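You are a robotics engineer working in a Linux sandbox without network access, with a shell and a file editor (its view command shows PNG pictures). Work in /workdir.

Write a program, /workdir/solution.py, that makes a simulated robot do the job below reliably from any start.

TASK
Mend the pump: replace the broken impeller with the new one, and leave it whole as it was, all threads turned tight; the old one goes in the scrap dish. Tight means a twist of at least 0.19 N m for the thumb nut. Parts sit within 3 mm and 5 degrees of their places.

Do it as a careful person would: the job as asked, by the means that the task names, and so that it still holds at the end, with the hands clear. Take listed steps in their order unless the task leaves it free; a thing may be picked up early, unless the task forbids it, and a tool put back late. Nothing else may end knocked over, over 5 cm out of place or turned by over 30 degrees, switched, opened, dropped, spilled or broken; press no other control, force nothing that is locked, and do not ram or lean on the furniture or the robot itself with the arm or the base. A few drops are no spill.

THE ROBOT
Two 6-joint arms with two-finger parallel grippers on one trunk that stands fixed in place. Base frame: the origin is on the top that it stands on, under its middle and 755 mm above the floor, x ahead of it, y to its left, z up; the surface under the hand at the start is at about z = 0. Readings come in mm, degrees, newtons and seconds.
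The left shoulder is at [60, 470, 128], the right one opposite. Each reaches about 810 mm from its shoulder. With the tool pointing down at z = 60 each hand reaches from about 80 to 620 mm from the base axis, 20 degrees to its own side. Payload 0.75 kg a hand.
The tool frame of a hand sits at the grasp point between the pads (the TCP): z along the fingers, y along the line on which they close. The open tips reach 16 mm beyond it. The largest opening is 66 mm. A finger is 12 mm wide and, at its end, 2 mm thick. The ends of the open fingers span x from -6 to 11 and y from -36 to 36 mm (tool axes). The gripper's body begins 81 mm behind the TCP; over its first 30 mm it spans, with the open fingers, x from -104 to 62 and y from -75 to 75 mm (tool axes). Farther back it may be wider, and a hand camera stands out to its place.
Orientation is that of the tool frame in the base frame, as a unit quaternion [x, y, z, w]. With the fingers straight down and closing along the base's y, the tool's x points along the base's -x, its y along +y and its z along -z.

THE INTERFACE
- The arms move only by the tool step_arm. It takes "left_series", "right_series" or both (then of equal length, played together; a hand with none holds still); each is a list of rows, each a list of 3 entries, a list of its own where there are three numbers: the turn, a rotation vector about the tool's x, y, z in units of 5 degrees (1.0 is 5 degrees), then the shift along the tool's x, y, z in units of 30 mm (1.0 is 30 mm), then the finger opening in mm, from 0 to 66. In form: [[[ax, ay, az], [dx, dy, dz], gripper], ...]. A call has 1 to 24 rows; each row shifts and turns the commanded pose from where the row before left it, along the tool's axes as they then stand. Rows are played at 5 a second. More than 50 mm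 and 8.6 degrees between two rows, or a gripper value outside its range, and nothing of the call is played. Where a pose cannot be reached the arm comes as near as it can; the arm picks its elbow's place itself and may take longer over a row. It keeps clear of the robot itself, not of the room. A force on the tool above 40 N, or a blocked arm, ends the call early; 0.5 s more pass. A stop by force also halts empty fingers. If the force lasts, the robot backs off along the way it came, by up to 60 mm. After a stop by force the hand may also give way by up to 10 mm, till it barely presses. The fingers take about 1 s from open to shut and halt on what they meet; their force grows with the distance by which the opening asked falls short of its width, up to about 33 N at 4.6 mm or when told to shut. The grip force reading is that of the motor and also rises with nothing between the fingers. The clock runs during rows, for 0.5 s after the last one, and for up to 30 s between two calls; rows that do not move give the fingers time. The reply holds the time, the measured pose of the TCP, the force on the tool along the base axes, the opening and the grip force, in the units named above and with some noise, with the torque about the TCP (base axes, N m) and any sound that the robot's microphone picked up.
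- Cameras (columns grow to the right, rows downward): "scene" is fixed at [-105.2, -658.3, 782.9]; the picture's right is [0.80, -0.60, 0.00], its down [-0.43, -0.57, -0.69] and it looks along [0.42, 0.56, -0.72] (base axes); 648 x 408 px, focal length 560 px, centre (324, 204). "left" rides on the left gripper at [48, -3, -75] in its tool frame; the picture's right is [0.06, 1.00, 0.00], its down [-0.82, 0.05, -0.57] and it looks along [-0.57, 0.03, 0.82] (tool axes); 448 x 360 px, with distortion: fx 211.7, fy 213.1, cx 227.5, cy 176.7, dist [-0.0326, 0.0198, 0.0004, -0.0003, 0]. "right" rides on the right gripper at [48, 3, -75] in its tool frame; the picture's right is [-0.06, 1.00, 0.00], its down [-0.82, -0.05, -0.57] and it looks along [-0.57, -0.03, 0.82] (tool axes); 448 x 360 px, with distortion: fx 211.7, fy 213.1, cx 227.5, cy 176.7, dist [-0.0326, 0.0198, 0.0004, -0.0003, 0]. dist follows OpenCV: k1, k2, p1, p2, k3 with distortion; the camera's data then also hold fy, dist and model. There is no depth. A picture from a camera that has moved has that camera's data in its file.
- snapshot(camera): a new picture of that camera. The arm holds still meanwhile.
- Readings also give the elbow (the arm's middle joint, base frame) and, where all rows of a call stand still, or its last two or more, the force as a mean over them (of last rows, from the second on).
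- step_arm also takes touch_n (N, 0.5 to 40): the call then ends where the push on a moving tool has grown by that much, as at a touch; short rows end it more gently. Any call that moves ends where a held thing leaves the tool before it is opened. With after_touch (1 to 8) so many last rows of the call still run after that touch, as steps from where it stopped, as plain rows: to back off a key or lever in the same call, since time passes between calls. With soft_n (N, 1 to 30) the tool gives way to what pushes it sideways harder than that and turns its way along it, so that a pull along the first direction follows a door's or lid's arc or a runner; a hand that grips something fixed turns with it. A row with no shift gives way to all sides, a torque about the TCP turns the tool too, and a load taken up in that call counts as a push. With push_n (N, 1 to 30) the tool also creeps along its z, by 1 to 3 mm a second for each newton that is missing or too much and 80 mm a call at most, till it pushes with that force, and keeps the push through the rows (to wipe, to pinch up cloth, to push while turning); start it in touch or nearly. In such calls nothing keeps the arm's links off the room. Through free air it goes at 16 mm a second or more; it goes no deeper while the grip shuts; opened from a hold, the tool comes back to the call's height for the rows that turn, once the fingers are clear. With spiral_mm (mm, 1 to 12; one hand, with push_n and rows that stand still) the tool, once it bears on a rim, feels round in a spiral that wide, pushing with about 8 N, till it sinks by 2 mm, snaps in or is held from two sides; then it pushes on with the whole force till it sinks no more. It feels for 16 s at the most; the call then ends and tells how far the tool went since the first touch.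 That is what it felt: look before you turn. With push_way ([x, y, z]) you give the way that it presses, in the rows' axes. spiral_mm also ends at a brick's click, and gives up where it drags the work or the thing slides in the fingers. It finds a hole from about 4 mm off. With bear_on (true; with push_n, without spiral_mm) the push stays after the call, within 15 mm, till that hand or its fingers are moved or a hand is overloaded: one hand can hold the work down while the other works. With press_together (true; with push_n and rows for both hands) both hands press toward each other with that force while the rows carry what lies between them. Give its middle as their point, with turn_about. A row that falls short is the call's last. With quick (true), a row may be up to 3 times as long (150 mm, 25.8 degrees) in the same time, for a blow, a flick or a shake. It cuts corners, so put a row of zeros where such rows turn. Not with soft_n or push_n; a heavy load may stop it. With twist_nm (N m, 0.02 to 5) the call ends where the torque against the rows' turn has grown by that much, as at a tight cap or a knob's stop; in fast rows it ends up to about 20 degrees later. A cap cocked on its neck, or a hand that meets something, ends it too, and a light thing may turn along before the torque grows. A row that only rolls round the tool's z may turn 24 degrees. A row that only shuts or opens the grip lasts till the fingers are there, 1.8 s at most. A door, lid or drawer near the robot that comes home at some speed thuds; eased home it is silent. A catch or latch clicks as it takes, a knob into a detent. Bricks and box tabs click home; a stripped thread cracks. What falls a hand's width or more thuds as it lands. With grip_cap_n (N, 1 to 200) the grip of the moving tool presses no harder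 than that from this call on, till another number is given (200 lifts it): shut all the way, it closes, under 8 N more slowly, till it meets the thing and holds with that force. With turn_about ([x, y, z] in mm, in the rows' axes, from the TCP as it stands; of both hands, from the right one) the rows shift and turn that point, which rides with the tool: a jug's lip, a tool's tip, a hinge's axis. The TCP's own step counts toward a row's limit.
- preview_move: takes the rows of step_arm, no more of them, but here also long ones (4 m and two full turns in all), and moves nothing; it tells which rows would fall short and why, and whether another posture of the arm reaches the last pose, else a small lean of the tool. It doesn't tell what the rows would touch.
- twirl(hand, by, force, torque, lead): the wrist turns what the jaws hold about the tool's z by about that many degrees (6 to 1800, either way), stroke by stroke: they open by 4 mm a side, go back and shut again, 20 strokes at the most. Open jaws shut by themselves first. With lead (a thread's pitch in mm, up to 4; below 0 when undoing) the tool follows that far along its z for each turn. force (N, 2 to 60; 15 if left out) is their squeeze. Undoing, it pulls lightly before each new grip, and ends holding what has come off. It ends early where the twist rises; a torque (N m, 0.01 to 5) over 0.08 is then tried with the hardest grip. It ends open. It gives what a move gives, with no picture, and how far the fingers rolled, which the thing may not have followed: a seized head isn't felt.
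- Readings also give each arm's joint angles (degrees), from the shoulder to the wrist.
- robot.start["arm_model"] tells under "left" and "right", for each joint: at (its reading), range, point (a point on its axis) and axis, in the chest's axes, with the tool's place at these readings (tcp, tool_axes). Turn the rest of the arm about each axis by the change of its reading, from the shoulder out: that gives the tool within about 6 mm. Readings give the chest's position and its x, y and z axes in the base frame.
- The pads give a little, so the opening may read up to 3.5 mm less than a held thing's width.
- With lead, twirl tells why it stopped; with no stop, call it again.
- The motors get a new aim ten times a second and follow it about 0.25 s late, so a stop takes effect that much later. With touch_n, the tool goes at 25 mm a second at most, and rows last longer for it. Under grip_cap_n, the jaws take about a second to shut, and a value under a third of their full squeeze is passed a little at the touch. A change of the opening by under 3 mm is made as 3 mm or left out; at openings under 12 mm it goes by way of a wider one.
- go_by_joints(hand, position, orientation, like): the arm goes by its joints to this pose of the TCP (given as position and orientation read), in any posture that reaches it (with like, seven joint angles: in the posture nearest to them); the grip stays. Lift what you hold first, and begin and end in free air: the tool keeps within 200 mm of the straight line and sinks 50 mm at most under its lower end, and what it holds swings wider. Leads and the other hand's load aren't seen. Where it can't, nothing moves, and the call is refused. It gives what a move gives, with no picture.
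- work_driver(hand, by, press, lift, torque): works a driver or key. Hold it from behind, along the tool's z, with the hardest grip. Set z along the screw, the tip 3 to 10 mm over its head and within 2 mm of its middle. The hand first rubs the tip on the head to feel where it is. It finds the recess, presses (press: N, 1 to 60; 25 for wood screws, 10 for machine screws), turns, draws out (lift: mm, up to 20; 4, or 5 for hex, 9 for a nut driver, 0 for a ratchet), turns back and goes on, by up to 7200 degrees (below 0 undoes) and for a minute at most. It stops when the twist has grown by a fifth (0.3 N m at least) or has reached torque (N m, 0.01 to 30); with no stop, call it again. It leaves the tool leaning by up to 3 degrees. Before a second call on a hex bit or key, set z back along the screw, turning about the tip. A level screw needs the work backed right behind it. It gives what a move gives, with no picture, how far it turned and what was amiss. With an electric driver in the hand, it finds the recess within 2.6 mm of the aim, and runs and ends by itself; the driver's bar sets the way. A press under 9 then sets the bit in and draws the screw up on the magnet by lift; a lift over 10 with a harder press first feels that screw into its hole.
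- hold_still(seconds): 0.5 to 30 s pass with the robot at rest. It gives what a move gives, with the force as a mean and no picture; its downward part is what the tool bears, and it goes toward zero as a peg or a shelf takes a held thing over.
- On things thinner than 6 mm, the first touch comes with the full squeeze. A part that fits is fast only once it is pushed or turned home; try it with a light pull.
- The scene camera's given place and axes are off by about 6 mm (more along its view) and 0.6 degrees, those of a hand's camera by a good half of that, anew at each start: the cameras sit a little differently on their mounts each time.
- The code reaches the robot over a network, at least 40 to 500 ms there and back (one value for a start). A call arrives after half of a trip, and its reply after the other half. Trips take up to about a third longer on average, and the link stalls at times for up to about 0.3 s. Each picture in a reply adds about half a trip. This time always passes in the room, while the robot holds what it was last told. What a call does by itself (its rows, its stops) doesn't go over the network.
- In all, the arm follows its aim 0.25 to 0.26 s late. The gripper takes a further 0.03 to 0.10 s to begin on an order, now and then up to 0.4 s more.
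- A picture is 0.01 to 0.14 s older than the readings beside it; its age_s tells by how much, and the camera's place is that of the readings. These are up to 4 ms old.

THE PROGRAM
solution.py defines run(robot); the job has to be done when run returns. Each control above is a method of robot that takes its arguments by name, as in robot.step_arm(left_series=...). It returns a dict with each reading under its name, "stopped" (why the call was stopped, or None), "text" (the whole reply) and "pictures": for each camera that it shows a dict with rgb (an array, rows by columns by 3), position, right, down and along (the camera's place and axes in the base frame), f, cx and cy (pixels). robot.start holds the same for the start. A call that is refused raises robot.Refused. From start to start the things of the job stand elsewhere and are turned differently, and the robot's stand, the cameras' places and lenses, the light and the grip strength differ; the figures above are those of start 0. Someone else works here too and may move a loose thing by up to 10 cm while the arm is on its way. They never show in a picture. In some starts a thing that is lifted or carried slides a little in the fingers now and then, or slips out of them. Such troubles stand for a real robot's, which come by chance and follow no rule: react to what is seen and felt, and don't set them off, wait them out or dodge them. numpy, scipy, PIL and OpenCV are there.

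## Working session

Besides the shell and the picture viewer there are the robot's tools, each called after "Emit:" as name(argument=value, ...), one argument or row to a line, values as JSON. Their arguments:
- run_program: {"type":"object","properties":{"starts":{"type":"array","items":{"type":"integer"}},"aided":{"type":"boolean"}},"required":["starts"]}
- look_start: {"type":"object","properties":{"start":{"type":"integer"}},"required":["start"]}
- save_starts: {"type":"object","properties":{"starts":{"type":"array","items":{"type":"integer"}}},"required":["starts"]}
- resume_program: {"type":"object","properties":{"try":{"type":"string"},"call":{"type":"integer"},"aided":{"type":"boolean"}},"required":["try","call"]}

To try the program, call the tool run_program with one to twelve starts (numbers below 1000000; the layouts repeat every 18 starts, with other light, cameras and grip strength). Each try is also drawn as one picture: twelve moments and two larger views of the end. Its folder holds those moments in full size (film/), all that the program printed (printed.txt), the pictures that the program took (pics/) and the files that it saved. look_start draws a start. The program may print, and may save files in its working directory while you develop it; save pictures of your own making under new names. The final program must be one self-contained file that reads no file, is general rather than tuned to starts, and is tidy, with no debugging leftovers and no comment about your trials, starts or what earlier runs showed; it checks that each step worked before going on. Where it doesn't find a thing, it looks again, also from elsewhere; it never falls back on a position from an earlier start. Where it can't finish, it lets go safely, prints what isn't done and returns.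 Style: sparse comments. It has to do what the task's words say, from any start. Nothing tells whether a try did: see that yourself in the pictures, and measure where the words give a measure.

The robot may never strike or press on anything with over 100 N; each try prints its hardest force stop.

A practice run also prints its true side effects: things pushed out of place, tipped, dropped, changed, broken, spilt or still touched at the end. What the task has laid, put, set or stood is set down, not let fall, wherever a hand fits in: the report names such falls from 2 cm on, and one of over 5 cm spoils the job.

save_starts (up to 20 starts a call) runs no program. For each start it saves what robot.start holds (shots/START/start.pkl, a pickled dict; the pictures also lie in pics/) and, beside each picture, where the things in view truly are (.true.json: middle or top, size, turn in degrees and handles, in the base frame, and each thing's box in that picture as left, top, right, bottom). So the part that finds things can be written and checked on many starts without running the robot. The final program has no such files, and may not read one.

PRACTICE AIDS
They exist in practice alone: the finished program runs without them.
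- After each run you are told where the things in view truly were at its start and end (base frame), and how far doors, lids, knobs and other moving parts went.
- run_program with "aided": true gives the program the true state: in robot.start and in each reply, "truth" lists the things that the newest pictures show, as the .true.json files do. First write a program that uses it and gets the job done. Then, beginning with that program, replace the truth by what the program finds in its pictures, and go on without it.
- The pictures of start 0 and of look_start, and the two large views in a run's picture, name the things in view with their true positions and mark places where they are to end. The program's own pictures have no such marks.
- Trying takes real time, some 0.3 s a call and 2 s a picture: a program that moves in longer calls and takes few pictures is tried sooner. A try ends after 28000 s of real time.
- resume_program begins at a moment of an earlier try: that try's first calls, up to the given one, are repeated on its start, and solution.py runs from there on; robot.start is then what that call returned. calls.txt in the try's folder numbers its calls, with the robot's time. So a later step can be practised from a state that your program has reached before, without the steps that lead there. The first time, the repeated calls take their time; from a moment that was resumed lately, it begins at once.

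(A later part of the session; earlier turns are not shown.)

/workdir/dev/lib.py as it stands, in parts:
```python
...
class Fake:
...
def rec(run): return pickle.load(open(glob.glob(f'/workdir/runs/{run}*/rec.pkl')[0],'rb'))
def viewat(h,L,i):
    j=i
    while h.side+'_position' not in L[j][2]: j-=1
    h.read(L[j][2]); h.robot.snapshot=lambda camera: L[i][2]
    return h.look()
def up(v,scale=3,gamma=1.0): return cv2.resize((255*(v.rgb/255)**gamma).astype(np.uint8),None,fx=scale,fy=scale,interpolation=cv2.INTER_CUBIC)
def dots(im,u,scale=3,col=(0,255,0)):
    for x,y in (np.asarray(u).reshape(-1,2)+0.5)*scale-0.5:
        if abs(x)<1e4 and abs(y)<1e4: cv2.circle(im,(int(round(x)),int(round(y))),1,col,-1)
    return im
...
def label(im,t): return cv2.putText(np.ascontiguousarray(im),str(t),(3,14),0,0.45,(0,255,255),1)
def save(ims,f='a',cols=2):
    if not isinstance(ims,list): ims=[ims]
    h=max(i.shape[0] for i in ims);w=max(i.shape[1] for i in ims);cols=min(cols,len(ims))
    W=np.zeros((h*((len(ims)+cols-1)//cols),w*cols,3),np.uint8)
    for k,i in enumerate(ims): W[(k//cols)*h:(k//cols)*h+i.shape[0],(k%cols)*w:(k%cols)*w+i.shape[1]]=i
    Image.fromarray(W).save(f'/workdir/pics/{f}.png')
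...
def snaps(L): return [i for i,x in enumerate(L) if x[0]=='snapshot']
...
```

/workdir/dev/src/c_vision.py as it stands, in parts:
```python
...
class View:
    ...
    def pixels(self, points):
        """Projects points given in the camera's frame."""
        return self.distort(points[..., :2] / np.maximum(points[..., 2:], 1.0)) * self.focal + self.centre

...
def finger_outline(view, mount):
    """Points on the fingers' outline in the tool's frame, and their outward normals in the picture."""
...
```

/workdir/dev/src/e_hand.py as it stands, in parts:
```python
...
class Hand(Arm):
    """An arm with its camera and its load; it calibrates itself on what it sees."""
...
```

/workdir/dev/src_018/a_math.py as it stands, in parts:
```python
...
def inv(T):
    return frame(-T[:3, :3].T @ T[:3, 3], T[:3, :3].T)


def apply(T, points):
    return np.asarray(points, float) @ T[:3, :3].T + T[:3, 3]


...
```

```bash
cd /workdir/dev && cat src/f_job.py
```

```text
RESTING, SURVEY_Z, PUMP_VIEW_Z = (280.0, 260.0), 220.0, 165.0
STROKE, BACK, THREAD, TIGHT, LEAN = 170.0, 315.0, 6.0, 0.36, 50.0
UPRIGHT, STEREO, LOOSE = (4, 4, 1, 0.2, 0.2, 4), (4, 4, 4, 0.2, 0.2, 4), (15, 15, 15, 4, 4, 5)
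OFFSETS = [np.zeros(3)] * 2 + [polar(1.3, angle) for angle in (0, 180, 90, 270)]


def best(fits, least):
    return max((fit for fit in fits if fit.score > 0.5 and fit.count > least), key=lambda fit: fit.count, default=None)


def distance(A, B):
    return np.linalg.norm(A[:2, 3] - B[:2, 3])


def roomiest(room, near):
    """The cell nearest to a pose among those that have room, or the most of it."""
    if room.max() < -20:
        raise Trouble("there is no room to put a part down")
    return CELLS[np.unravel_index((20 * np.minimum(room, 0) - cells_from(near)).argmax(), room.shape)]


class Job:
    def __init__(self, robot):
        self.right, self.left = Hand(robot, "right"), Hand(robot, "left")
        self.pump, self.dish = None, None
        self.fitted = [OLD, CAP, HOUSING, *NUTS]
        self.lying, self.holding = {}, False

    def steps(self):
        return ([("find the pump", self.prepare_right), ("find the new impeller", self.prepare_left)]
                + [("take a thumb nut off", partial(self.remove_nut, nut)) for nut in NUTS]
                + [("take the housing off", self.remove_housing), ("take the shaft cap off", self.remove_cap),
                   ("put the broken impeller in the scrap dish", self.scrap_impeller),
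                   ("bring the new impeller within reach", self.relay_impeller),
                   ("fit the new impeller", self.fit_impeller), ("fit the shaft cap", self.fit_cap),
                   ("fit the housing", self.fit_housing)]
                + [("turn a thumb nut tight", partial(self.fit_nut, nut)) for nut in NUTS] + [("check the work", self.check_all)])

    # Getting about

    def obstacles(self, but=None):
        """Places, radii and heights of what stands on the table."""
        things = [(pose[:2, 3], part.radius, pose[2, 3] + part.height) for part, pose in self.lying.items() if part is not but]
        if self.pump is not None:
            things.append((self.pump[:2, 3], 70, PUMP_TOP if HOUSING in self.fitted else STUD_TOP))
        return things

    def above(self, point, but=None):
        """The point, raised so that the open hand is clear of what stands near."""
        tops = [top + 35 for place, radius, top in self.obstacles(but) if np.linalg.norm(point[:2] - place) < radius + 55]
        return np.r_[point[:2], max([point[2]] + tops)]

    def travel(self, hand, T):
        """Goes to pose T, as low as the things on the way allow."""
        below = max(18.0, hand.held[2, 3] if hand.load else 0.0)
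        beside = max(45.0, hand.load.radius if hand.load else 0.0) + 25

        def over(line):
            z = np.full(len(line), 45 + below)
            for place, radius, top in self.obstacles():
                near = np.linalg.norm(line[:, :2] - place, axis=1) < radius + beside
                z[near] = np.maximum(z[near], top + below + 16)
            z[[0, -1]] = np.maximum(z, line[:, 2])[[0, -1]]
            for i, j in combinations(range(len(z)), 2):
                z[i:j + 1] = np.maximum(z[i:j + 1], np.linspace(z[i], z[j], j - i + 1))
            return z

        far = distance(T, hand.pose) > 100
        if hand.adrift:
            hand.reset()
        if hand.move(T, over=over) or np.abs(gap(T, hand.pose)).max() > 20:
            hand.adrift = True
            raise Trouble(f"the {hand.side} arm was stopped on its way")
        hand.adrift = far

    def around(self, hand, radius, swing, z, turn=0.0):
        """A pose at this reach and bearing from the shoulder, the bearing counted toward the other arm."""
        swing *= 1 if hand is self.right else -1
        return hand_pose(hand.shoulder * [1, 1, 0] + polar(radius, swing) + UP * z, swing + turn)

    def rest(self, hand):
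        hand.opening = 66
        self.travel(hand, self.around(hand, RESTING[0], 0, RESTING[1]))

    def toward(self, hand, point, heading):
        """The pose over a point, drawn in toward the shoulder as far as the arm's reach needs."""
        heading = hand.swing(point) + np.clip(wrap(heading - hand.swing(point)), -STROKE + 2, STROKE - 2)
        for back in range(0, 300, 10):
            T = hand_pose(point - polar(back, hand.swing(point)), heading)
            if hand.joints_for(T) is not None:
                return T
        raise Trouble("a place is out of reach")

    # Finding things

    def survey(self, hand, places):
        views = []
        for place in places:
            self.travel(hand, self.around(hand, *place))
            views.append(hand.look())
        return views

    def wake(self, hand, places):
        """Takes the first pictures, from which the camera's seat on the hand is measured."""
        views = []
        for k, place in enumerate(places):
            hand.opening = (66, 30)[k % 2 and k < len(places) - 2]
            views += self.survey(hand, [place])
        quality = hand.fit_mount(views)
        note(hand, "mount", quality, gap(hand.mount, hand.stated_mount))  #D
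        if quality < 0.5:
            raise Trouble("the fingers can't be made out")
        return [hand.locate(view) for view in views]

    def match_pump(self, hand, view, guess, radius, turn, spread):
        """Fits the pump near a guess; a radius of 0 leaves out the search."""
        poses = [pose for score, pose in search(view, pump_marks(self.fitted), guess, radius, turn) if score > 0.4] if radius else [guess]
        return best((Fit([view], pump_solids(self.fitted), pose, spread, hand.load_solids(), reaches=(10, 7, 5, 3, 2, 2))
                     for pose in poses), 70)

    def match_part(self, hand, view, part, guess, radius, spread=UPRIGHT):
        fits = []
        for score, pose in search(view, part.marks, guess, radius, 180.0 if part is HOUSING else 0.0, 4):
            taken = any(other is not part and distance(pose, at) < 15 for other, at in self.lying.items())
            if score > 0.4 and (hand.on_floor(pose) or self.in_dish(pose)) and not taken:
                backdrop = view.backdrop(pose, part.radius)
                if part.period == 90:
                    disc = Fit([view], part.solids[:3], pose, spread, backdrop=backdrop)
                    pose = align_vanes(view, disc.pose)
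                fits.append(Fit([view], part.solids, pose, spread, backdrop=backdrop, reaches=(5, 3, 2, 2)))
        return best(fits, 1.5 * part.radius if part is HOUSING else 12)

    def calibrate(self, hand, views, pose, level, match, centre, stations):
        """Sights a thing from many sides, and starts anew if it is moved meanwhile."""
        hand.opening, hand.sightings = 66, []
        for offset, turn in stations * 3:
            swing = hand.swing(pose[:3, 3])
            self.travel(hand, self.toward(hand, pose[:3, 3] * [1, 1, 0] + rz(swing) @ offset, swing + turn))
            view = hand.look()
            views = views + [view]
            fit = match(view, pose, 40) or match(view, pose, 160)
            if fit is None:
                note(hand, "not sighted")  #D
                continue
            note(hand, "sighted", round(fit.count), round(fit.score, 2), gap(fit.pose @ frame(centre), pose @ frame(centre)))  #D
            if distance(fit.pose, pose) > (30 if len(hand.sightings) < 3 else 12):
                hand.sightings = []
            hand.sight(view, fit, centre)
            pose = hand.calibrate(fit.pose, level)
            if len(hand.sightings) >= len(stations):
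                note(hand, "calibrated", hand.errors, gap(hand.mount, hand.finger_mount), np.abs(hand.residual).max(), pose[:3, 3])  #D
                hand.map_floor(views)
                return pose
        raise Trouble("nothing could be sighted to measure the arm by")

    def seek(self, hand, views, match, name):
        """Looks for a thing in the views at hand, then from other places."""
        for places in ([], [(400, 25, 200), (400, 50, 200), (400, 70, 200)], [(250, 60, 200, 40), (480, 55, 200, 120), (330, 40, 200, -70)]):
            views = self.survey(hand, places) or views
            fit = best(filter(None, (match(view, frame(view.on_level([224, 110], 0))) for view in views)), 0)
            if fit:
                return fit.pose
        raise Trouble(f"the {name} can't be found")

    def prepare_right(self):
        hand = self.right
        if self.left.position[1] < 250:
            self.rest(self.left)
        views = self.wake(hand, [(200, -15, SURVEY_Z), (330, -15, SURVEY_Z), (200, 35, SURVEY_Z), (330, 25, SURVEY_Z), (340, 55, SURVEY_Z)])
        pose = self.seek(hand, views[-2:], lambda view, guess: self.match_pump(hand, view, guess, 300, 180, LOOSE), "pump")
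        self.pump = self.calibrate(
            hand, views, pose, 0.0, lambda view, guess, radius: self.match_pump(hand, view, guess, radius, 10 if radius < 100 else 180, LOOSE),
            (0, 0, 80), [((-20, 0, 220), 0), ((0, 0, 180), -70), ((-30, 0, 170), -150), ((0, -60, 170), -60), ((20, 0, 170), 0),
                         ((-40, 0, 165), 0), ((0, 60, 170), 60), ((0, 0, 180), 80), ((-50, 0, 170), 150), ((10, 0, 165), 165)])
        self.dish = self.find_dish(views)

    def prepare_left(self):
        hand = self.left
        self.rest(self.right)
        views = self.wake(hand, [(300, 0, SURVEY_Z), (300, 25, SURVEY_Z), (420, 72, SURVEY_Z), (370, 52, SURVEY_Z)])
        match = lambda view, guess, radius: self.match_part(hand, view, NEW, guess, radius, LOOSE)
        pose = self.seek(hand, views[-2:], lambda view, guess: match(view, shifted(guess, UP * TRAY_Z), 300), NEW.name)

        def match_turned(view, guess, radius):
            fit = match(view, guess, radius)
            if fit:
                turn = bearing(guess[:2, 0]) - bearing(fit.pose[:2, 0])
                fit = Fit([view], NEW.solids, fit.pose @ frame(R=rz(turn - wrap(turn, 90))), LOOSE, backdrop=TRAY, reaches=(3, 2))
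            return fit

        self.lying[NEW] = self.calibrate(
            hand, views, pose, TRAY_Z, match_turned, (0, 0, 10),
            [((0, 0, 150), 0), ((0, 0, 90), -90), ((0, 0, 70), -160), ((0, -50, 90), -30), ((20, 0, 65), 0),
             ((0, 60, 90), 20), ((0, 0, 70), 90), ((0, 0, 130), 160)])
        self.rest(hand)

    def find_dish(self, views):
        """The middle of the largest red patch."""
        red = ndimage.binary_opening(np.any([view.plan(RED, CELLS, 20) > 0.5 for view in views], 0), iterations=2)
        labels, count = ndimage.label(ndimage.binary_fill_holes(red))
        sizes = ndimage.sum(red, labels, np.arange(count + 1))
        if sizes.max() < 200:
            return None
        middle = cv2.minAreaRect(CELLS[labels == sizes.argmax()][:, :2].astype(np.float32))[0]
        return frame((*middle, 0))

    def in_dish(self, pose):
        return self.dish is not None and distance(pose, self.dish) < 70

    def free_place(self, part):
        """A bare place on the table ahead of the right shoulder, clear of the pump, the dish and the other parts."""
        hand, size = self.right, max(part.radius, 25)
        reach = cells_from(frame(hand.shoulder))
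        room = [hand.floor[TABLE] - 25 - size, cells_from(self.pump) - 195, reach - 235, 345 - reach, CELLS[..., 0] - 240]
        room += [cells_from(pose) - (62 if HOUSING not in (part, other) else 125) for other, pose in self.lying.items() if other is not part]
        if self.dish is not None:
            room.append(cells_from(self.dish) - 110 - size)
        return roomiest(np.min(room, 0), self.pump)

    def tray_place(self):
        room = np.minimum(self.left.floor[TRAY] - 47, cells_from(self.pump) - 150)
        return roomiest(room, frame(self.right.shoulder)) + UP * TRAY_Z

    def view_pump(self, heading, aside=0.0):
        """Looks at the pump from above, and at the load with it."""
        hand = self.right
        z = PUMP_VIEW_Z + (30 if hand.load is HOUSING else 0)
        for attempt in range(6):
            point = self.pump[:3, 3] * [1, 1, 0] + rz(heading) @ (-15, aside, z + 15 * (attempt // 2))
            self.travel(hand, self.toward(hand, point, heading + 40 * (attempt // 2)))
            view = hand.look()
            level = frame(self.pump[:3, 3] * [1, 1, 0], rz(bearing(self.pump[:2, 0])))
            fit = self.match_pump(hand, view, level, 0, 0, UPRIGHT)
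            if fit is None or fit.score < 0.65:
                fit = best(filter(None, [fit, self.match_pump(hand, view, level, 150, 40, UPRIGHT)]), 0)
            if fit:
                note(hand, "pump", round(fit.count), round(fit.score, 2), gap(fit.pose @ frame(UP * 90), self.pump @ frame(UP * 90)))  #D
                moved, self.pump = distance(fit.pose, self.pump), fit.pose
                if moved < 25:
                    if hand.load:
                        hand.check_load(view, placed(pump_solids(self.fitted), self.pump))
                    return view
        raise Trouble("the pump can't be found")

    def seat(self, part):
        return frame(apply(self.pump, part.seat[:3, 3]), rz(bearing(self.pump[:2, 0])))

    def height_over_seat(self, view, part):
        """How high a part on its pin is above its seat, or None if it isn't there."""
        others = placed(pump_solids([other for other in self.fitted if other is not part]), self.pump)
        solids = [solid for solid in part.solids if solid.round or part is HOUSING]
        fit = best((Fit([view], solids, shifted(self.seat(part), UP * z), (0.05, 0.05, 5, 0.1, 0.1, 0.1), others, reaches=(4, 3, 2, 2))
                    for z in (0, 6)), 8)
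        note(self.right, "over seat", part.name, *((round(fit.count), fit.score, gap(fit.pose, self.seat(part))[2]) if fit else ()))  #D
        return fit and fit.pose[2, 3] - self.seat(part)[2, 3]

    def inspect(self, part, heading):
        """Measures how high a fitted part is above its seat; one that is gone is taken to lie nearby."""
        for turn in (0, 60, -120):
            aside = (rz(-heading - turn) @ self.pump[:3, :3] @ part.seat[:3, 3])[1]
            height = self.height_over_seat(self.view_pump(heading + turn, 0.7 * aside), part)
            if height is not None:
                return height
        self.fitted.remove(part)
        self.lying[part] = frame(self.seat(part)[:3, 3] * [1, 1, 0])
        raise Trouble(f"the {part.name} isn't on the pump")

    # Picking and placing

    def grip_heading(self, hand, part, pose, near=None):
        near = hand.swing(pose[:3, 3]) if near is None else near
        if part is HOUSING:
            return bearing(pose[:2, 0]) + 180 * (abs(wrap(bearing(self.pump[:2, 0]) - hand.swing(self.pump[:3, 3]))) > 150)
        return near + wrap(bearing(pose[:2, 0]) + part.phase - near, part.period) if part.period else near

    def grasp(self, hand, part, pose, heading):
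        """Comes down over a part and shuts on it."""
        T = hand.grip_pose(part, pose, heading)
< truncated lines 279-333 >
..., position, heading):
        part = hand.load
        self.travel(hand, self.pose_for(hand, position + UP * 45, heading))
        hand.check_load(hand.look(), [])
        height = hand.sink(self.pose_for(hand, position, heading))
        if height > 8:
            hand.rise(45)
            raise Trouble(f"something is in the way of the {part.name}")
        hand.relax()
        self.lying[part] = frame([*apply(hand.pose, hand.held[:3, 3])[:2], position[2]], rz(bearing((hand.pose @ hand.held)[:2, 0])))
        hand.release(part.opening)
        hand.rise(45)

    def park(self, part):
        self.fetch(self.right, part)
        place = self.free_place(part)
        note(self.right, "park", part.name, place)  #D
        self.set_down(self.right, place, self.right.swing(place) - 20)

    def parting(self, by, pace):
        """Draws the load up; returns how far it has parted from the pump, or NaN if that isn't seen."""
        hand, part, depths = self.right, self.right.load, []
        solids = pump_solids([other for other in self.fitted if other is not part])
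        for drawn in (False, True):
            if drawn:
                hand.rise(by, pace)
            fit = Fit([hand.look()], solids, self.pump, (3, 3, 6, 3, 3, 2), hand.load_solids(), reaches=(10, 7, 5, 3, 2, 2))
            depths.append((inv(hand.pose) @ fit.pose @ part.seat)[2, 3] if fit.score > 0.5 else np.nan)
            note(hand, "depth", part.name, round(fit.count), fit.score, depths[-1], tilt(fit.pose))  #D
        return depths[1] - depths[0]

    def lift_off(self, part, by, pace):
        """Draws the gripped part off the pump, and sees that the pump stays down."""
        hand, start = self.right, self.right.pose
        if not self.parting(by, pace) > 0.5 * by:
            hand.move(start, pace)
            raise Trouble(f"the {part.name} doesn't come off")
        self.fitted.remove(part)

    # Taking apart

    def regrip(self, nut, back, height):
        """Lets the nut go, turns the wrist back by a whole number of flats and grips it again."""
        hand = self.right
        hand.release(34)
        hand.roll(hand.q[5] + back)
        pose = shifted(self.seat(nut), UP * height)
        hand.settle(hand.grip_pose(nut, pose, hand.heading), 1.0, 2.0, 4)
        if not hand.take_flats(nut, pose):
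            raise Trouble("the thumb nut couldn't be gripped again")

    def grasp_fitted(self, part, heading):
        """Grips a part where it sits on the pump; returns how high above its seat that is."""
        hand = self.right
        hand.opening = 66
        height = self.inspect(part, heading)
        pose = shifted(self.seat(part), UP * (height if part in NUTS else 0.0))
        if part is OLD:
            pose = align_vanes(hand.look(), pose)
        self.grasp(hand, part, pose, heading if part is CAP else self.grip_heading(hand, part, pose, heading))
        return height

    def remove_nut(self, nut):
        hand = self.right
        if nut in self.fitted:
            height = self.grasp_fitted(nut, hand.swing(self.seat(nut)[:3, 3]) - 10)
            height = 0.0 if height < 1 else height - 0.5
            while True:
                height += (hand.q[5] + STROKE) / 360
                hand.roll(-STROKE)
                if height > THREAD + 0.3:
                    break
                self.regrip(nut, BACK, height)
            self.lift_off(nut, 15, 3)
        self.park(nut)

    def remove_housing(self):
        if HOUSING in self.fitted:
            self.grasp_fitted(HOUSING, self.grip_heading(self.right, HOUSING, self.pump))
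            self.lift_off(HOUSING, 25, 4)
            self.right.rise(35, pace=4)
        self.park(HOUSING)

    def leaning(self, pump, side, back):
        """The left tool's pose with its tips on the flange, or that far back from there."""
        R = rot(polar(LEAN, side + 90)) @ rz(side) @ DOWN
        return frame(apply(pump, UP * FLANGE_Z) + polar(39, side) + UP * 5 - R[:, 2] * (16 + back), R)

    def holding_side(self, pump):
        hand = self.left
        for turn in (-25, 25, -32, 32, -40, 40, -15, 15, -50, 50):
            side = hand.swing(pump[:3, 3]) + 180 + turn
            clear = min(abs(wrap(bearing(pump[:2, 0]) + angle - side)) for angle in STUD_ANGLES) > 30
            if clear and all(hand.joints_for(self.leaning(pump, side, back)) is not None for back in (-10, 150)):
                return side
        raise Trouble("the pump is out of the left hand's reach")

    def hold_pump(self):
        """Presses the flange down with the left fingertips; returns the side they come from."""
        hand, pump = self.left, self.pump
        hand.opening = 66
        for back, radius in ((170, 120), (110, 40)):
            side = self.holding_side(pump)
            self.travel(hand, shifted(self.leaning(pump, side, back), UP * 30))
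            fit = self.match_pump(hand, hand.look(), pump, radius, 10, (10, 10, 10, 2, 2, 5))
            if fit is None:
                raise Trouble("the left hand doesn't see the pump")
            note(hand, "pump", round(fit.count), round(fit.score, 2), gap(fit.pose, pump), side)  #D
            pump = fit.pose
        hand.grip(0)
        self.holding = True
        hand.move(shifted(self.leaning(pump, side, 70), UP * 15), pace=15)
        T = self.leaning(pump, side, 0)
        hand.move(shifted(T, UP * 12), pace=8)
        hand.settle(shifted(T, UP * 12), 2.0, 4.0)
        if abs(hand.sink(T)) > 10:
            raise Trouble("the left hand missed the flange")
        hand.move(shifted(hand.pose, -UP * 16), pace=3)
        note(hand, "pressed", gap(hand.pose, T))  #D
        return side

    def free_pump(self):
        hand = self.left
        hand.relax()
        hand.rise(15, pace=5)
        hand.move(shifted(hand.pose, UP * 40 - 110 * hand.pose[:3, 2]), pace=15)
        self.holding = False
        self.rest(hand)

    def remove_cap(self):
        if CAP in self.fitted:
            self.grasp_fitted(CAP, self.hold_pump() + 180)
            self.lift_off(CAP, 35, 2)
            self.right.rise(30)
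            self.free_pump()
        self.park(CAP)

    def view_dish(self):
        hand = self.right
        for _ in range(6):
            if self.dish is None:
                self.dish = self.find_dish(self.survey(hand, [(230, 10, SURVEY_Z), (230, 55, SURVEY_Z), (350, 20, SURVEY_Z)]))
                continue
            point, views = self.dish[:3, 3] + UP * 190, []
            for turn in (-90, 90)[::1 if hand.q[5] > 0 else -1]:
                self.travel(hand, self.toward(hand, point, hand.swing(point) + turn))
                views.append(hand.look())
            before, self.dish = self.dish, self.find_dish(views)
            note(hand, "dish", self.dish is not None and gap(self.dish, before)[:2])  #D
            if self.dish is not None and distance(self.dish, before) < 25:
                return self.dish[:3, 3]
        raise Trouble("the scrap dish can't be found")

    def check_scrap(self):
        hand = self.right
        hand.opening = 66
        self.view_dish()
        return distance(self.locate(hand, OLD), self.dish) < 35

    def scrap_impeller(self):
        hand = self.right
        if OLD in self.fitted:
            self.grasp_fitted(OLD, hand.swing(self.pump[:3, 3]))
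            self.lift_off(OLD, 35, 4)
        self.fetch(hand, OLD)
        place = self.view_dish()
        self.set_down(hand, place + UP * DISH_Z, hand.swing(place))
        if not self.check_scrap():
            raise Trouble("the broken impeller isn't in the dish")

    # Putting together

    def relay_impeller(self):
        """The left hand moves the new impeller to the tray's corner that the right one reaches."""
        hand = self.left
        place = self.tray_place()
        note(hand, "relay", place)  #D
        self.rest(self.right)
        self.fetch(hand, NEW)
        self.set_down(hand, place, self.right.swing(place) + 180)
        self.rest(hand)

    def engage(self, part, mouth, heading, went_on):
        """Lowers a part onto its pin, which its foot meets at the mouth's height, till it goes on."""
        hand = self.right
        if part in self.fitted:
            self.grasp_fitted(part, heading)
            self.lift_off(part, 25, 4)
            hand.rise(35, pace=4)
        self.fetch(hand, part)
        for offset in OFFSETS:
            self.view_pump(heading, 75 if part is HOUSING else 0)
            if part.period >= 90:
                turn = bearing(self.pump[:2, 0]) - bearing((DOWN @ hand.held[:3, :3])[:2, 0])
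                heading += wrap(turn - heading, part.period)
            T = self.pose_for(hand, self.seat(part)[:3, 3] + UP * (mouth - part.seat[2, 3]) + offset, heading)
            self.travel(hand, shifted(T, UP * 15))
            above = hand.actual(hand.nodded(hand.joints_for(T), -4.0))
            hand.move(above, pace=3)
            hand.settle(above, 0.45)
            hand.dip(T[2, 3] - (4.5 if part in NUTS else 7.5))
            note(hand, "dipped", part.name, offset[:2], gap(hand.pose, T)[:5])  #D
            if went_on(T[2, 3]):
                self.fitted.append(part)
                return
            hand.rise(12, pace=3)
        self.park(part)
        raise Trouble(f"the {part.name} doesn't go on")

    def slid_on(self, level):
        hand = self.right
        if hand.position[2] > level - 3:
            hand.push(8, spiral_mm=3)
            note(hand, "spiral", hand.position[2] - level, words(hand))  #D
        return hand.position[2] < level - 3

    def threaded(self, level):
        """Gives a nut its first turn, and tries it with a light pull."""
        hand = self.right
        hand.roll(STROKE)
        start = hand.pose
        hand.relax()
        caught = self.parting(6, 2) < 2.5
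        note(hand, "started", start[2, 3] - level, caught)  #D
        if caught:
            hand.dip(start[2, 3])
        else:
            hand.roll(-STROKE)
        return caught

    def let_go_on_pump(self, part, opening):
        hand = self.right
        hand.relax()
        hand.release(opening)
        hand.rise(40)
        hand.opening = 66
        return self.inspect(part, hand.heading)

    def slide_home(self, part, mouth, heading, opening):
        hand = self.right
        self.engage(part, mouth, heading, self.slid_on)
        hand.sink(self.pose_for(hand, self.seat(part)[:3, 3], hand.heading))
        if self.let_go_on_pump(part, opening) > 2.8:
            raise Trouble(f"the {part.name} isn't down on its seat")

    def square_heading(self):
        swing = self.right.swing(self.pump[:3, 3])
        return swing + wrap(bearing(self.pump[:2, 0]) - swing, 180)

    def fit_impeller(self):
        self.slide_home(NEW, SHAFT_TOP, self.square_heading(), 48)

    def fit_cap(self):
        hand = self.right
        if CAP not in self.fitted:
            hand.snapped = False
            self.engage(CAP, SHAFT_TOP, self.square_heading(), self.slid_on)
            for force in (10, 16, 22):
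                if not hand.snapped:
                    hand.push(force)
                note(hand, "pushed", force, gap(hand.pose @ hand.held, self.seat(CAP))[:3], hand.snapped)  #D
            if self.let_go_on_pump(CAP, CAP.opening) < 1.5 and hand.snapped:
                return
        self.press_cap()

    def press_cap(self):
        """Presses the cap home with the shut fingertips."""
        hand = self.right
        hand.opening = 66
        top = self.inspect(CAP, self.square_heading()) + CAP.height
        T = hand_pose(self.seat(CAP)[:3, 3] + polar(3.5, hand.heading) + UP * (top + 17), hand.heading)
        hand.grip(0)
        self.travel(hand, shifted(T, UP * 12))
        hand.settle(shifted(T, UP * 6), 1.0, 3.0)
        hand.sink(T)
        hand.push(28)
        if self.let_go_on_pump(CAP, 0) > 1.5:
            raise Trouble("the shaft cap isn't home")

    def fit_housing(self):
        self.slide_home(HOUSING, STUD_TOP - 2, self.grip_heading(self.right, HOUSING, self.pump), HOUSING.opening)

    def fit_nut(self, nut):
        hand = self.right
        if nut not in self.fitted:
            self.engage(nut, STUD_TOP, hand.swing(self.seat(nut)[:3, 3]) + STROKE - 3, self.threaded)
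            hand.relax()
            hand.release(34)
            hand.rise(40)
        hand.opening = 66
        heading = hand.heading + BACK * (hand.q[5] > 140)
        height = self.inspect(nut, heading)
        self.grasp(hand, nut, shifted(self.seat(nut), UP * height), heading)
        idle = []
        for _ in range(9):
            turn = (STROKE - hand.q[5]) / 360
            if hand.roll(STROKE, 23.5 if height - turn > 0.7 else 8.0, twist_nm=0.1):
                break
            idle.append(hand.twist)
            height = max(height - turn, 0.0)
            self.regrip(nut, -BACK, height)
        note(hand, "down", height, hand.q[5], np.array(idle))  #D
        tight = self.tighten(nut)
        if self.let_go_on_pump(nut, 34) > 1.0 or not tight:
            raise Trouble("the thumb nut isn't tight")

    def tighten(self, nut):
        """Turns on in small steps till the wrist's twist has been high enough twice running."""
        hand = self.right
        if hand.q[5] > 110:
            hand.relax()
            self.regrip(nut, -90, 0.0)
        twists = [0.0]
        while len(twists) < 24 and min(twists[-2:]) < TIGHT:
            hand.roll(hand.aim[5] + (2.5 if twists[-1] < TIGHT else 0.7))
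            twists.append(hand.twist)
        note(hand, "twists", np.array(twists[1:]))  #D
        return min(twists[-2:]) >= TIGHT

    # Ending

    def check_all(self):
        hand = self.right
        hand.opening = 66
        for nut in NUTS:
            if nut not in self.fitted or self.inspect(nut, hand.swing(self.pump[:3, 3])) > 1.2:
                self.fit_nut(nut)
        if OLD not in self.lying or not self.check_scrap():
            self.scrap_impeller()

    def recover(self):
        """Brings the hands into free air, and notes where a lost part was last."""
        for hand in (self.right, self.left):
            if hand.lost and hand.lost not in self.fitted:
                self.lying[hand.lost] = frame(hand.position * [1, 1, 0], rz(bearing((hand.pose @ hand.held)[:2, 0])))
                note(hand, "LOST", hand.position, things(hand, scene=True))  #D
            hand.lost = None
            if hand is self.left and self.holding:
                self.free_pump()
            elif hand.position[2] < PUMP_VIEW_Z - 10:
                hand.relax()
                if hand.load is None or hand.load in self.fitted:
                    hand.release(max(hand.width + 8, 34))
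                hand.rise(45, pace=5)

    def withdraw(self):
        for hand in (self.right, self.left):
            if hand.load:
                place = self.free_place(hand.load) if hand is self.right else self.tray_place()
                self.set_down(hand, place, hand.swing(place))
            self.rest(hand)
```

```bash
cd /workdir/dev && cat src/g_run.py; cat rec.py main1.py; cat ed.py
```

```text
def attempt(job, step, tries):
    """Runs a step till it works; says whether it did."""
    for _ in range(tries):
        try:
            step()
            return True
        except (Trouble, job.right.robot.Refused) as trouble:
            print(f"Trouble: {trouble}")
            note(job.right, "TROUBLE", trouble)  #D
        with suppress(Trouble, job.right.robot.Refused):
            job.recover()
    return False


def run(robot):
    job = Job(robot)
    left = job.steps()
    while left and attempt(job, left[0][1], 5):
        left.pop(0)
    attempt(job, job.withdraw, 3)
    print("Not done: " + "; ".join(name for name, _ in left) if left else "The pump is mended.")
import re, pickle, traceback, time, builtins
np.set_printoptions(precision=2, suppress=True, linewidth=300, legacy='1.25')
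class Rec:
    def __init__(s, robot):
        s._r=robot; s.start=robot.start; s.Refused=robot.Refused; s.log=[('start',{},dict(robot.start))]; s.base=0
    def __getattr__(s,name):
        f=getattr(s._r,name)
        def g(**kw):
            r=f(**kw); s.log.append((name,kw,dict(r))); return r
        return g
    def dump(s):
        pickle.dump(s.log,open('rec.pkl','wb'))
    def n(s): return s.base+len(s.log)-1
def log(*a):
    open('log.txt','a').write(re.sub(r' +',' ',' '.join(str(x) for x in a)).replace('[ ','[').replace(' ]',']').replace('-0. ','0 ').replace('0. ','0 ')+'\n')
def note(h,*a):
    log(h.robot.n(),round(h.reply['time']),h.side[0],*[round(x,2) if isinstance(x,float) else x for x in a],f'|Fz {h.force[2]:.0f} Tz {h.torque[2]} w {h.width}')
def words(h):
    return ' | '.join(l for l in h.reply['text'].split('\n') if l and not l.startswith(('left_','right_','chest','time')))[:300]
def things(h,names=('nut','motor','housing','cap','impeller'),scene=False):
    if 'truth' not in h.robot.start: return ''
    r=h.robot.snapshot(camera='scene' if scene else h.side)
    return '; '.join([' '.join(str(x) for x in (t['name'].split()[-1][:3],*[round(c) for c in t['centre']],round(t['yaw']),t['tilt'])) for t in r['truth'] if 'centre' in t and any(n in t['name'] for n in names)])
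class Keeper(pickle.Pickler):
    def persistent_id(s,o):
        if isinstance(o,Rec): return 'robot'
        if isinstance(o,Part): return [k for k,p in enumerate([OLD,NEW,CAP,HOUSING,*NUTS]) if p is o][0]
        if isinstance(o,type) and o.__name__ in ('Job','Hand','View'): return o.__name__
class Loader(pickle.Unpickler):
    def persistent_load(s,k):
        return s.robot if k=='robot' else [OLD,NEW,CAP,HOUSING,*NUTS][k] if isinstance(k,int) else globals()[k]
def keep(job,k):
    robot=job.right.robot
    Keeper(open(f'{k}.ck','wb')).dump((robot.n(),job)); log('=== CHECKPOINT',k,'call',robot.n(),'time',max(job.right.reply['time'],job.left.reply['time']),job.steps()[k][0] if k<len(job.steps()) else 'end')
def back(robot,path):
    l=Loader(open('/workdir/runs/'+path+'.ck','rb')); l.robot=robot; n,job=l.load(); robot.base=n
    return job
def run(robot):
    robot=Rec(robot)
    try:
        job=back(robot,FROM) if FROM else Job(robot); first=int(FROM.split('/')[1]) if FROM else 0
        for k,(name,step) in enumerate(job.steps()):
            if first<=k<UPTO:
                keep(job,k)
                if not attempt(job,step,4): log('GAVE UP',name); break
        else:
            keep(job,min(UPTO,k+1)); log('DONE')
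        attempt(job,job.withdraw,3); log('tally',np.bincount(job.right.tally))
    except Exception:
        log(traceback.format_exc()); print('failed')
    finally:
        robot.dump()
def sub(f,*pairs):
    s=open('/workdir/dev/src/'+f).read()
    for a,b in zip(pairs[::2],pairs[1::2]):
        assert s.count(a)==1,(s.count(a),a)
        s=s.replace(a,b)
    open('/workdir/dev/src/'+f,'w').write(s)
def method(f,name,new):
    s=open('/workdir/dev/src/'+f).read(); a=s.index('    def '+name+'(')
    ends=[e for e in (s.find('\n\n    def ',a),s.find('\n\n    # ',a),s.find('\n\n    @',a),s.find('\n\n\n',a)) if e>0]
    b=min(ends)+1 if ends else len(s)
    if not new: b+=1
    open('/workdir/dev/src/'+f,'w').write(s[:a]+new+s[b:])
```

```bash
cd /workdir/dev && sed -n 272,340p src/f_job.py; cat lib.py; cat fallen.py; cat t37.py; cat t26.py; ls /workdir/runs
```

```text
        if part is HOUSING:
            return bearing(pose[:2, 0]) + 180 * (abs(wrap(bearing(self.pump[:2, 0]) - hand.swing(self.pump[:3, 3]))) > 150)
        return near + wrap(bearing(pose[:2, 0]) + part.phase - near, part.period) if part.period else near

    def grasp(self, hand, part, pose, heading):
        """Comes down over a part and shuts on it."""
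        T = hand.grip_pose(part, pose, heading)
        above = shifted(T, UP * (part.height + 24 - part.grip[1]))
        hand.opening = part.opening
        self.travel(hand, shifted(above, UP * 8))
        hand.move(above, pace=5)
        hand.settle(above, 1.5, 4.0)
        hand.move(T, pace=5)
        if hand.position[2] < T[2, 3] + 4:
            hand.settle(T, 0.7 if part in NUTS else 1.0)
            if (hand.take_flats if part in NUTS else hand.take)(part, pose):
                return
        hand.move(shifted(above, UP * 20), pace=8)
        raise Trouble(f"the {part.name} couldn't be gripped")

    def locate(self, hand, part):
        """Finds a loose part, near where it was last known to be or farther off."""
        pose, hand.opening, close = self.lying[part], 66, True
        heading = self.grip_heading(hand, part, pose)
        for _ in range(8):
            point = self.above(pose[:3, 3] + UP * (part.height + (55 if close else 150)), part)
            aside = 100 if wrap(heading - hand.swing(point)) < 0 else -100
            self.travel(hand, self.toward(hand, point, heading + aside * close))
            first = hand.look()
            fit = self.match_part(hand, first, part, pose, 25) or self.match_part(hand, first, part, pose, 200)
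            if fit and close and distance(fit.pose, pose) < 20:
                self.travel(hand, self.toward(hand, point, heading))
                both = Fit([first, hand.look()], part.solids, fit.pose, STEREO, backdrop=first.backdrop(fit.pose, part.radius), reaches=(6, 4, 3, 2, 2))
                note(hand, "found", part.name, round(fit.count), round(fit.score, 2), gap(fit.pose, pose)[:3], round(both.count), round(both.score, 2), gap(both.pose, fit.pose)[[0, 1, 2, 5]])  #D
                if both.score > 0.5:
                    self.lying[part] = both.pose
                    return both.pose
            elif fit:
                note(hand, "spotted", part.name, round(fit.count), round(fit.score, 2), gap(fit.pose, pose)[:3])  #D
                pose = self.lying[part] = fit.pose
                heading = self.grip_heading(hand, part, pose)
            elif not close:
                heading += 120
            close = fit is not None
        raise Trouble(f"the {part.name} can't be found")

    def fetch(self, hand, part):
        if hand.load is part:
            return
        pose = self.locate(hand, part)
        self.grasp(hand, part, pose, self.grip_heading(hand, part, pose))
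        if part in NUTS:
            hand.centre(part)
        del self.lying[part]
        hand.rise(15, pace=5)

    def pose_for(self, hand, position, heading):
        """The tool's pose that has the load upright at this position."""
        turn = bearing((DOWN @ hand.held[:3, :3])[:2, 0])
        return frame(position, rz(heading + turn)) @ inv(hand.held)

    def set_down(self, hand, position, heading):
        part = hand.load
        self.travel(hand, self.pose_for(hand, position + UP * 45, heading))
        hand.check_load(hand.look(), [])
        height = hand.sink(self.pose_for(hand, position, heading))
        if height > 8:
            hand.rise(45)
            raise Trouble(f"something is in the way of the {part.name}")
import glob,pickle,sys,os
for f in sorted(glob.glob('/workdir/dev/src/[a-y]_*.py')): exec(compile(open(f).read(),f,'exec'))
from PIL import Image
np.set_printoptions(precision=2, suppress=True, linewidth=200)
class Fake:
    def __init__(s,start): s.start=start
def rec(run): return pickle.load(open(glob.glob(f'/workdir/runs/{run}*/rec.pkl')[0],'rb'))
def viewat(h,L,i):
    j=i
    while h.side+'_position' not in L[j][2]: j-=1
    h.read(L[j][2]); h.robot.snapshot=lambda camera: L[i][2]
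    return h.look()
def up(v,scale=3,gamma=1.0): return cv2.resize((255*(v.rgb/255)**gamma).astype(np.uint8),None,fx=scale,fy=scale,interpolation=cv2.INTER_CUBIC)
def dots(im,u,scale=3,col=(0,255,0)):
    for x,y in (np.asarray(u).reshape(-1,2)+0.5)*scale-0.5:
        if abs(x)<1e4 and abs(y)<1e4: cv2.circle(im,(int(round(x)),int(round(y))),1,col,-1)
    return im
def showfit(f,v,scale=3,im=None):
    im=up(v,scale) if im is None else im; k=0
    for view,P,n,found,w in f.marks:
        g=f.good[k:k+len(P)]>.3; k+=len(P)
        if view is v:
            u=v.project(apply(f.pose,P)); dots(im,u[g],scale); dots(im,u[~g],scale,(255,0,255))
    return im
def showmodel(v,solids,scale=3,im=None,col=(0,255,0)):
    im=up(v,scale) if im is None else im
    S=placed(solids,inv(v.pose))
    for s in S:
        s2=Solid(s.size,s.low,s.high,s.colour,'tbs',s.at); P,_=s2.outline(3/212)
        P=P[cast(S,P/P[:,2:])[0]>P[:,2]-.5]; dots(im,v.pixels(P),scale,col)
    return im
def crop(im,u,r,scale=3):
    x,y=(np.array(u)*scale).astype(int); r=int(r*scale); p=np.pad(im,((r,r),(r,r),(0,0)))
    x=np.clip(x,0,im.shape[1]);y=np.clip(y,0,im.shape[0])
    return p[y:y+2*r,x:x+2*r].copy()
def label(im,t): return cv2.putText(np.ascontiguousarray(im),str(t),(3,14),0,0.45,(0,255,255),1)
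def save(ims,f='a',cols=2):
    if not isinstance(ims,list): ims=[ims]
    h=max(i.shape[0] for i in ims);w=max(i.shape[1] for i in ims);cols=min(cols,len(ims))
    W=np.zeros((h*((len(ims)+cols-1)//cols),w*cols,3),np.uint8)
    for k,i in enumerate(ims): W[(k//cols)*h:(k//cols)*h+i.shape[0],(k%cols)*w:(k%cols)*w+i.shape[1]]=i
    Image.fromarray(W).save(f'/workdir/pics/{f}.png')
def ck(path):
    n,ds,more=pickle.load(open('/workdir/runs/'+path+'.ck','rb')); hs=[]
    for d in ds:
        h=Hand.__new__(Hand); h.__dict__.update(d); h.robot=Fake(None); hs.append(h)
    return hs,more
def snaps(L): return [i for i,x in enumerate(L) if x[0]=='snapshot']
def circle(vs,Ps,r,z,cin,cout,c=(0,0),reach=3,sel=None,fixz=False):
    """fit radius and height of a circle edge; sel(view,normal3d,eye)->mask"""
    for it in range(4):
        F=[]
        for v,P in zip(vs,Ps):
            a=np.linspace(0,2*np.pi,90,endpoint=False); n3=np.c_[np.cos(a),np.sin(a),0*a]; X=n3*r+[*c,z]
            u=v.project(apply(P,X)); nn=unit(v.project(apply(P,X+.1*n3))-u); t=unit(np.roll(u,1,0)-np.roll(u,-1,0)); n=t[:,::-1]*[1,-1]; n*=np.sign((n*nn).sum(1))[:,None]
            eye=apply(inv(P),v.pose[:3,3]); facing=((eye-X)*n3).sum(1)>0
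            f,w=v.find_edges(u,n,np.full(90,cin),np.full(90,cout),reach if it<2 else 2)
            w=w*v.shows(u)*({None:1,'near':facing,'far':~facing}[sel]); F.append((v,P,n3,n,f,w))
        res=lambda x: np.concatenate([((v.project(apply(P,n3*x[0]+[*c,x[1]]))-f)*n).sum(1)*w for v,P,n3,n,f,w in F]+[[(x[1]-z)*(100 if fixz else 0)]])
        s=least_squares(res,[r,z],loss='cauchy',f_scale=.4); r,z=s.x
    return np.round([r,z,np.abs(s.fun[s.fun!=0]).mean(),sum(f[5].sum() for f in F)],2)
exec(compile(open('/workdir/dev/rec.py').read().replace('def rec','def rec_'),'rec.py','exec'))
def note(*a): pass
def job(path): return back(Fake(None),path)
from lib import *
import re
def samples():
    for s in (6,9,10):
        L=rec(f'020_start{s}'); J=job(f'020_start{s}/1'); h=J.right
        off=J.pump[:3,3]*[1,1,0]-np.r_[[x for x in L[0][2]['truth'] if 'motor' in x['name']][0]['centre'][:2],0]
        for l in open(f'/workdir/runs/020_start{s}/log.txt'):
            m=re.match(r'DROP (.*?) [\d.]+ off .* at (\[.*\]) (\S+) tilt (\d+) calls (\d+) (\d+)',l)
            if m:
                part=[p for p in (NUTS[0],CAP,OLD,HOUSING) if p.name==m[1]][0]
                vs=[viewat(h,L,i) for i in snaps(L) if int(m[5])<i<=int(m[6])]
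                yield s,J,part,np.array(eval(m[2]))+off,float(m[3]),int(m[4]),vs
if __name__=='__main__':
    ims=[]
    for s,J,part,c,yaw,t,vs in samples():
        if part is HOUSING: continue
        for v in vs[:3]: ims.append(label(crop(up(v,3),v.project(c),28 ,3),f'{s} {t}'))
    save(ims,'a',9)
from fallen import *
import time
ims=[]
for s,J,part,c,yaw,t,vs in samples():
    if part is HOUSING or (s==6 and part is OLD): continue
    vs=vs[:3]; t0=time.time(); p=c+[3,-3,0]; cache={}
    for v in vs:
        m=v.patch(part.solids[0].colour,v.project(c)); v.patch=(lambda m: lambda *a: m)(m)
    res=[]
    for r in part.rests:
        sc,P,y=max([(*silhouette_match(vs,part,part.resting(np.r_[p[:2],part.waist_height(r)],y,r)),y) for y in (range(0,360,15) if r%180 else [0])],key=lambda x:x[0])
        res.append((round(sc,2),r,y,round(apply(P,UP*part.waist)[2]-part.waist_height(r),1),P))
    b=max(res,key=lambda x:x[0])
    fits=[Fit(vs,part.solids,x[4],(3,3,3,.2,.2,4),reaches=(5,3,2,2)) for x in res if x[1]%180==0]
    print(s,part.name,t,[x[:4] for x in res],[(round(f.count),round(f.score,2),round(apply(f.pose,UP*part.height/2)[2],1)) for f in fits],round(time.time()-t0,1))
    for v in vs:
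        ims.append(label(crop(showmodel(v,placed(part.solids,b[4]),3,cv2.resize((np.dstack([v.patch()]*3)*200).astype(np.uint8),None,fx=3,fy=3),(255,0,0)),v.project(c),28 ,3),f'{s} {t}'))
save(ims,'a',9)
from lib import *
run,a,b=sys.argv[1],int(sys.argv[2]),int(sys.argv[3])
L=rec(run); J=job(run+'/'+(sys.argv[4] if len(sys.argv)>4 else '12')); h=J.right
for i in range(a,b):
    n,kw,r=L[i]
    if 'right_position' in r:
        h.read(r); print(i,n[:2],len(kw.get('right_series',[])),h.position,round(h.q[5],1),'F',h.force,'T',h.torque,'w',h.width,h.squeeze,r['stopped'] and r['stopped'][:40])
    if 'truth' in r and n=='snapshot':
        print('   ',[(t['centre'],t['yaw'],t['tilt']) for t in r['truth'] if 'centre' in t and ('nut' in t['name'] or 'motor' in t['name']) and t['centre'][2]>30])
002_start1
003_start7
004_start0
004_start7
005_start7
006_start7
007_start7
008_start7
009_start0
009_start2
009_start3
009_start7
010_start7
011_start7
012_start7
013_start7
014_start0
014_start2
014_start3
014_start7
015_start0
015_start1
015_start2
015_start7
016_start0
016_start1
016_start2
016_start7
017_start7
018_start0
018_start1
018_start2
018_start5
018_start7
018_start8
019_start0
020_start10
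020_start11
020_start3
020_start4
020_start6
020_start9
021_start11
```

```bash
cd /workdir/dev && cat > t40.py <<'E'
from lib import *
ims=[]
for run in ['020_start4','020_start3','018_start0','018_start1','020_start11','020_start9']:
    L=rec(run); h=Hand(Fake(L[0][2]),'right'); S=snaps(L)
    v=viewat(h,L,S[6]); im=up(v,1)
    P,n=finger_outline(v,h.mount); dots(im,v.pixels(apply(inv(h.mount),P)),1)
    ims.append(label(im,run))
save(ims,'a',3)
E
python3 t40.py; grep -h "mount\|calibrated" ../runs/018_*/log.txt ../runs/020_*/log.txt | cut -c1-170
```

```text
15 15 r mount 1.0 [0.07 -1.94 -1.23 -0.06 0.15 0.25] |Fz -7 Tz -0.06 w 66.0
36 47 r calibrated [0 0.7 -0.24 -2.19 2.06 1.71 0 0 -0.45 0.31 0.27] [-1.12 -0.36 -0.55 -0.17 0.23 0.04] 2.24 [229.88 -115.26 0.] |Fz -5 Tz -0.01 w 66.0
49 70 l mount 1.0 [-4.06 0.19 3.82 -0.12 0.13 -0.19] |Fz 7 Tz 0.03 w 66.0
66 95 l calibrated [0 -0.65 0.51 2.39 -1.26 0.36 0 0 -1.23 -0.3 0.07] [-0.4 0.01 -0.22 0.09 0.21 -0.] 2.63 [302.84 136.05 6.] |Fz -10 Tz -0.04 w 66.0
536 925 r STOP stopped in row 9 (right hand): the torque grew by the amount asked; the commanded pose is |Fz 6 Tz -0.21 w 22.0
612 1078 r STOP stopped in row 10 (right hand): the torque grew by the amount asked; the commanded pose is |Fz -3 Tz -0.26 w 22.0
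699 1237 r STOP stopped in row 9 (right hand): the torque grew by the amount asked; the commanded pose is |Fz -0 Tz -0.31 w 22.0
17 25 r mount 0.98 [3.98 0.45 0.15 0.19 -0.11 0.21] |Fz -7 Tz 0.0 w 66.1
39 60 r calibrated [0 0.32 -0.26 3.62 3.83 0.54 0 0 1.88 0.06 0.34] [-0.73 -0.68 -0.4 -0.19 0.08 0.06] 2.67 [338.65 -83.74 0.] |Fz -6 Tz 0.01 w 66.1
52 85 l mount 1.0 [1.05 -0.82 1.48 -0.06 -0.2 -0.06] |Fz 5 Tz 0.03 w 66.1
69 114 l calibrated [0 -0.39 -0.22 -1.85 0.56 2.65 0 0 -0.48 -0.22 -0.11] [-0.5 -0.32 -0.26 0.1 0.07 0.01] 3.6 [295.22 154.87 6.] |Fz -8 Tz -0.03 w 66.1
15 17 r mount 0.99 [-0.87 -1.01 -5.15 0.12 -0.1 0.1] |Fz -6 Tz -0.03 w 65.9
36 48 r calibrated [0 1.3 -0.37 -2.75 -0.11 0.2 0 0 1.11 0.46 0.11] [-0.96 -0.36 -0.63 -0.03 0.19 0.02] 3.24 [307.15 -133.45 0.] |Fz -5 Tz -0.06 w 65.9
49 72 l mount 1.0 [-0.93 2.04 4.64 -0.11 -0.04 -0.03] |Fz 7 Tz 0.0 w 65.9
68 103 l calibrated [0 -0.52 0.6 -2.27 -1.41 -0.81 0 0 0.53 -0.27 0.05] [-0.37 0.03 -0.22 0.26 0.17 0.01] 1.76 [282.66 116.04 6.] |Fz -6 Tz 0.05 w 65.9
17 27 r mount 0.99 [0.11 1.05 -5.52 0.39 0 0.35] |Fz -8 Tz -0.01 w 66.1
39 67 r calibrated [0 0.59 -0.32 -3. -1.11 -1.57 0 0 0.91 0.04 0.] [-1.05 0.32 -0.59 -0.17 0.07 -0.04] 2.19 [418.33 -112.98 0.] |Fz -8 Tz -0.05 w 66.1
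52 94 l mount 0.99 [-4.14 -0.62 -1.05 -0.19 -0.08 0.12] |Fz 5 Tz 0.03 w 66.1
69 125 l calibrated [0 -0.13 0.31 -2.36 0.32 -0.06 0 0 -0.99 -0.04 -0.12] [-1.19 0.2 -0.66 0.09 0.21 -0.01] 2.25 [356.97 111.75 6.] |Fz -6 Tz -0.02 w 66.1
15 16 r mount 0.99 [-2.47 1.67 -3.38 0.18 -0.4 -0.] |Fz -5 Tz 0.01 w 66.0
36 45 r calibrated [0 0.51 -0.59 -3.82 -3.83 -0.83 0 0 1.46 0.01 0.01] [0.03 -0.93 0.09 -0.16 0.28 0.06] 3.18 [382.75 -119.53 0.] |Fz -7 Tz -0.06 w 66.0
49 68 l mount 0.99 [0.1 0.19 -9.73 -0.38 -0.19 -0.01] |Fz 5 Tz 0.06 w 66.0
66 92 l calibrated [0 -0.43 0.82 2.81 -0.16 1.12 0 0 2.27 -0.15 -0.03] [-0.2 -0.01 -0.11 0.13 0.25 -0.] 1.68 [282.45 138.48 6.] |Fz -7 Tz 0.0 w 66.0
492 850 r STOP stopped in row 11 (right hand): the torque grew by the amount asked; the commanded pose is |Fz 2 Tz -0.36 w 22.0
570 1000 r STOP stopped in row 11 (right hand): the torque grew by the amount asked; the commanded pose is |Fz -0 Tz -0.32 w 22.3
650 1142 r STOP stopped in row 10 (right hand): the torque grew by the amount asked; the commanded pose is |Fz -7 Tz -0.31 w 22.3
15 18 r mount 0.98 [2.33 -1.53 0.74 -0.02 0.03 0.04] |Fz -7 Tz 0.01 w 65.9
36 54 r calibrated [0 0.45 -0.19 1.11 -0.09 -3.12 0 0 1.34 0.19 0.18] [-0.28 0.81 -0.12 -0.2 0.3 -0.08] 2.07 [310.68 -105.52 0.] |Fz -5 Tz -0.02 w 65.9
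49 80 l mount 0.99 [-3.05 -1.29 8.09 -0.22 0.07 -0.21] |Fz 4 Tz -0.01 w 65.9
66 109 l calibrated [0 -0.28 0.38 -3.45 -2.15 -1.91 0 0 -0.6 -0.35 0.04] [-0.59 0.31 -0.3 0.18 0.21 -0.01] 2.99 [260.55 107.16 6.] |Fz -9 Tz 0.0 w 65.9
15 22 r mount 0.98 [0.25 3.05 2.25 0.2 -0.07 0.04] |Fz -8 Tz -0.05 w 66.0
37 63 r calibrated [0 0.12 -0.04 3.27 -0.16 -1.64 0 0 1.77 0.04 0.] [-0.16 -1.16 -0.18 -0.16 0.25 0.07] 1.87 [328.22 -99.7 0.] |Fz -6 Tz -0.02 w 66.0
15 18 r mount 0.98 [-3.64 2.93 -3.1 -0.18 0.29 0.02] |Fz -8 Tz -0.01 w 65.9
37 54 r calibrated [0 0.08 -0.2 1.54 -0.75 0.11 0 0 0.89 0.03 -0.02] [-0.98 -0.01 -0.56 -0.09 -0.11 -0.01] 2.96 [376.36 -135.37 0.] |Fz -6 Tz -0.06 w 65.9
15 16 r mount 0.98 [-1.5 -0.81 4.56 0.15 0.12 0.09] |Fz -7 Tz -0.07 w 65.9
36 47 r calibrated [0 0.99 0.28 0.02 1.15 -1.1 0 0 2.94 0.53 -0.06] [-1.18 -0.91 -0.67 -0.22 0.1 0.06] 3.11 [221.77 -129.72 0.] |Fz -5 Tz -0.1 w 65.9
15 18 r mount 0.93 [-4.48 1.59 12.08 1.33 -0.13 2.09] |Fz -7 Tz -0.02 w 66.1
37 53 r calibrated [0 0.51 -0.11 0.47 -0.36 -3.23 0 0 18.8 0.15 -0.29] [3.18 0.05 1.69 -1.15 0.32 -0.23] 3.57 [397.79 -136.81 0.] |Fz -4 Tz -0.03 w 66.1
15 18 r mount 0.98 [-0.42 -0.94 4.27 -0.22 0.07 0.29] |Fz -7 Tz -0.05 w 66.0
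37 53 r calibrated [0 -0.29 0.6 -1.38 -0.45 1.25 0 0 2.15 -0.15 -0.02] [0.47 -0.01 0.17 -0.13 0.24 0.01] 2.15 [360.78 -123.74 0.] |Fz -6 Tz -0.05 w 66.0
17 26 r mount 0.98 [3.96 -1.05 -2.67 0.26 -0.33 0.04] |Fz -6 Tz 0.02 w 66.1
38 64 r calibrated [0 0.33 -0.51 -0.16 -1.32 3.72 0 0 1.04 0.03 -0.04] [-0.78 0.28 -0.42 -0.24 0.22 -0.01] 2.78 [351.99 -123.15 0.] |Fz -6 Tz -0.04 w 66.1
```

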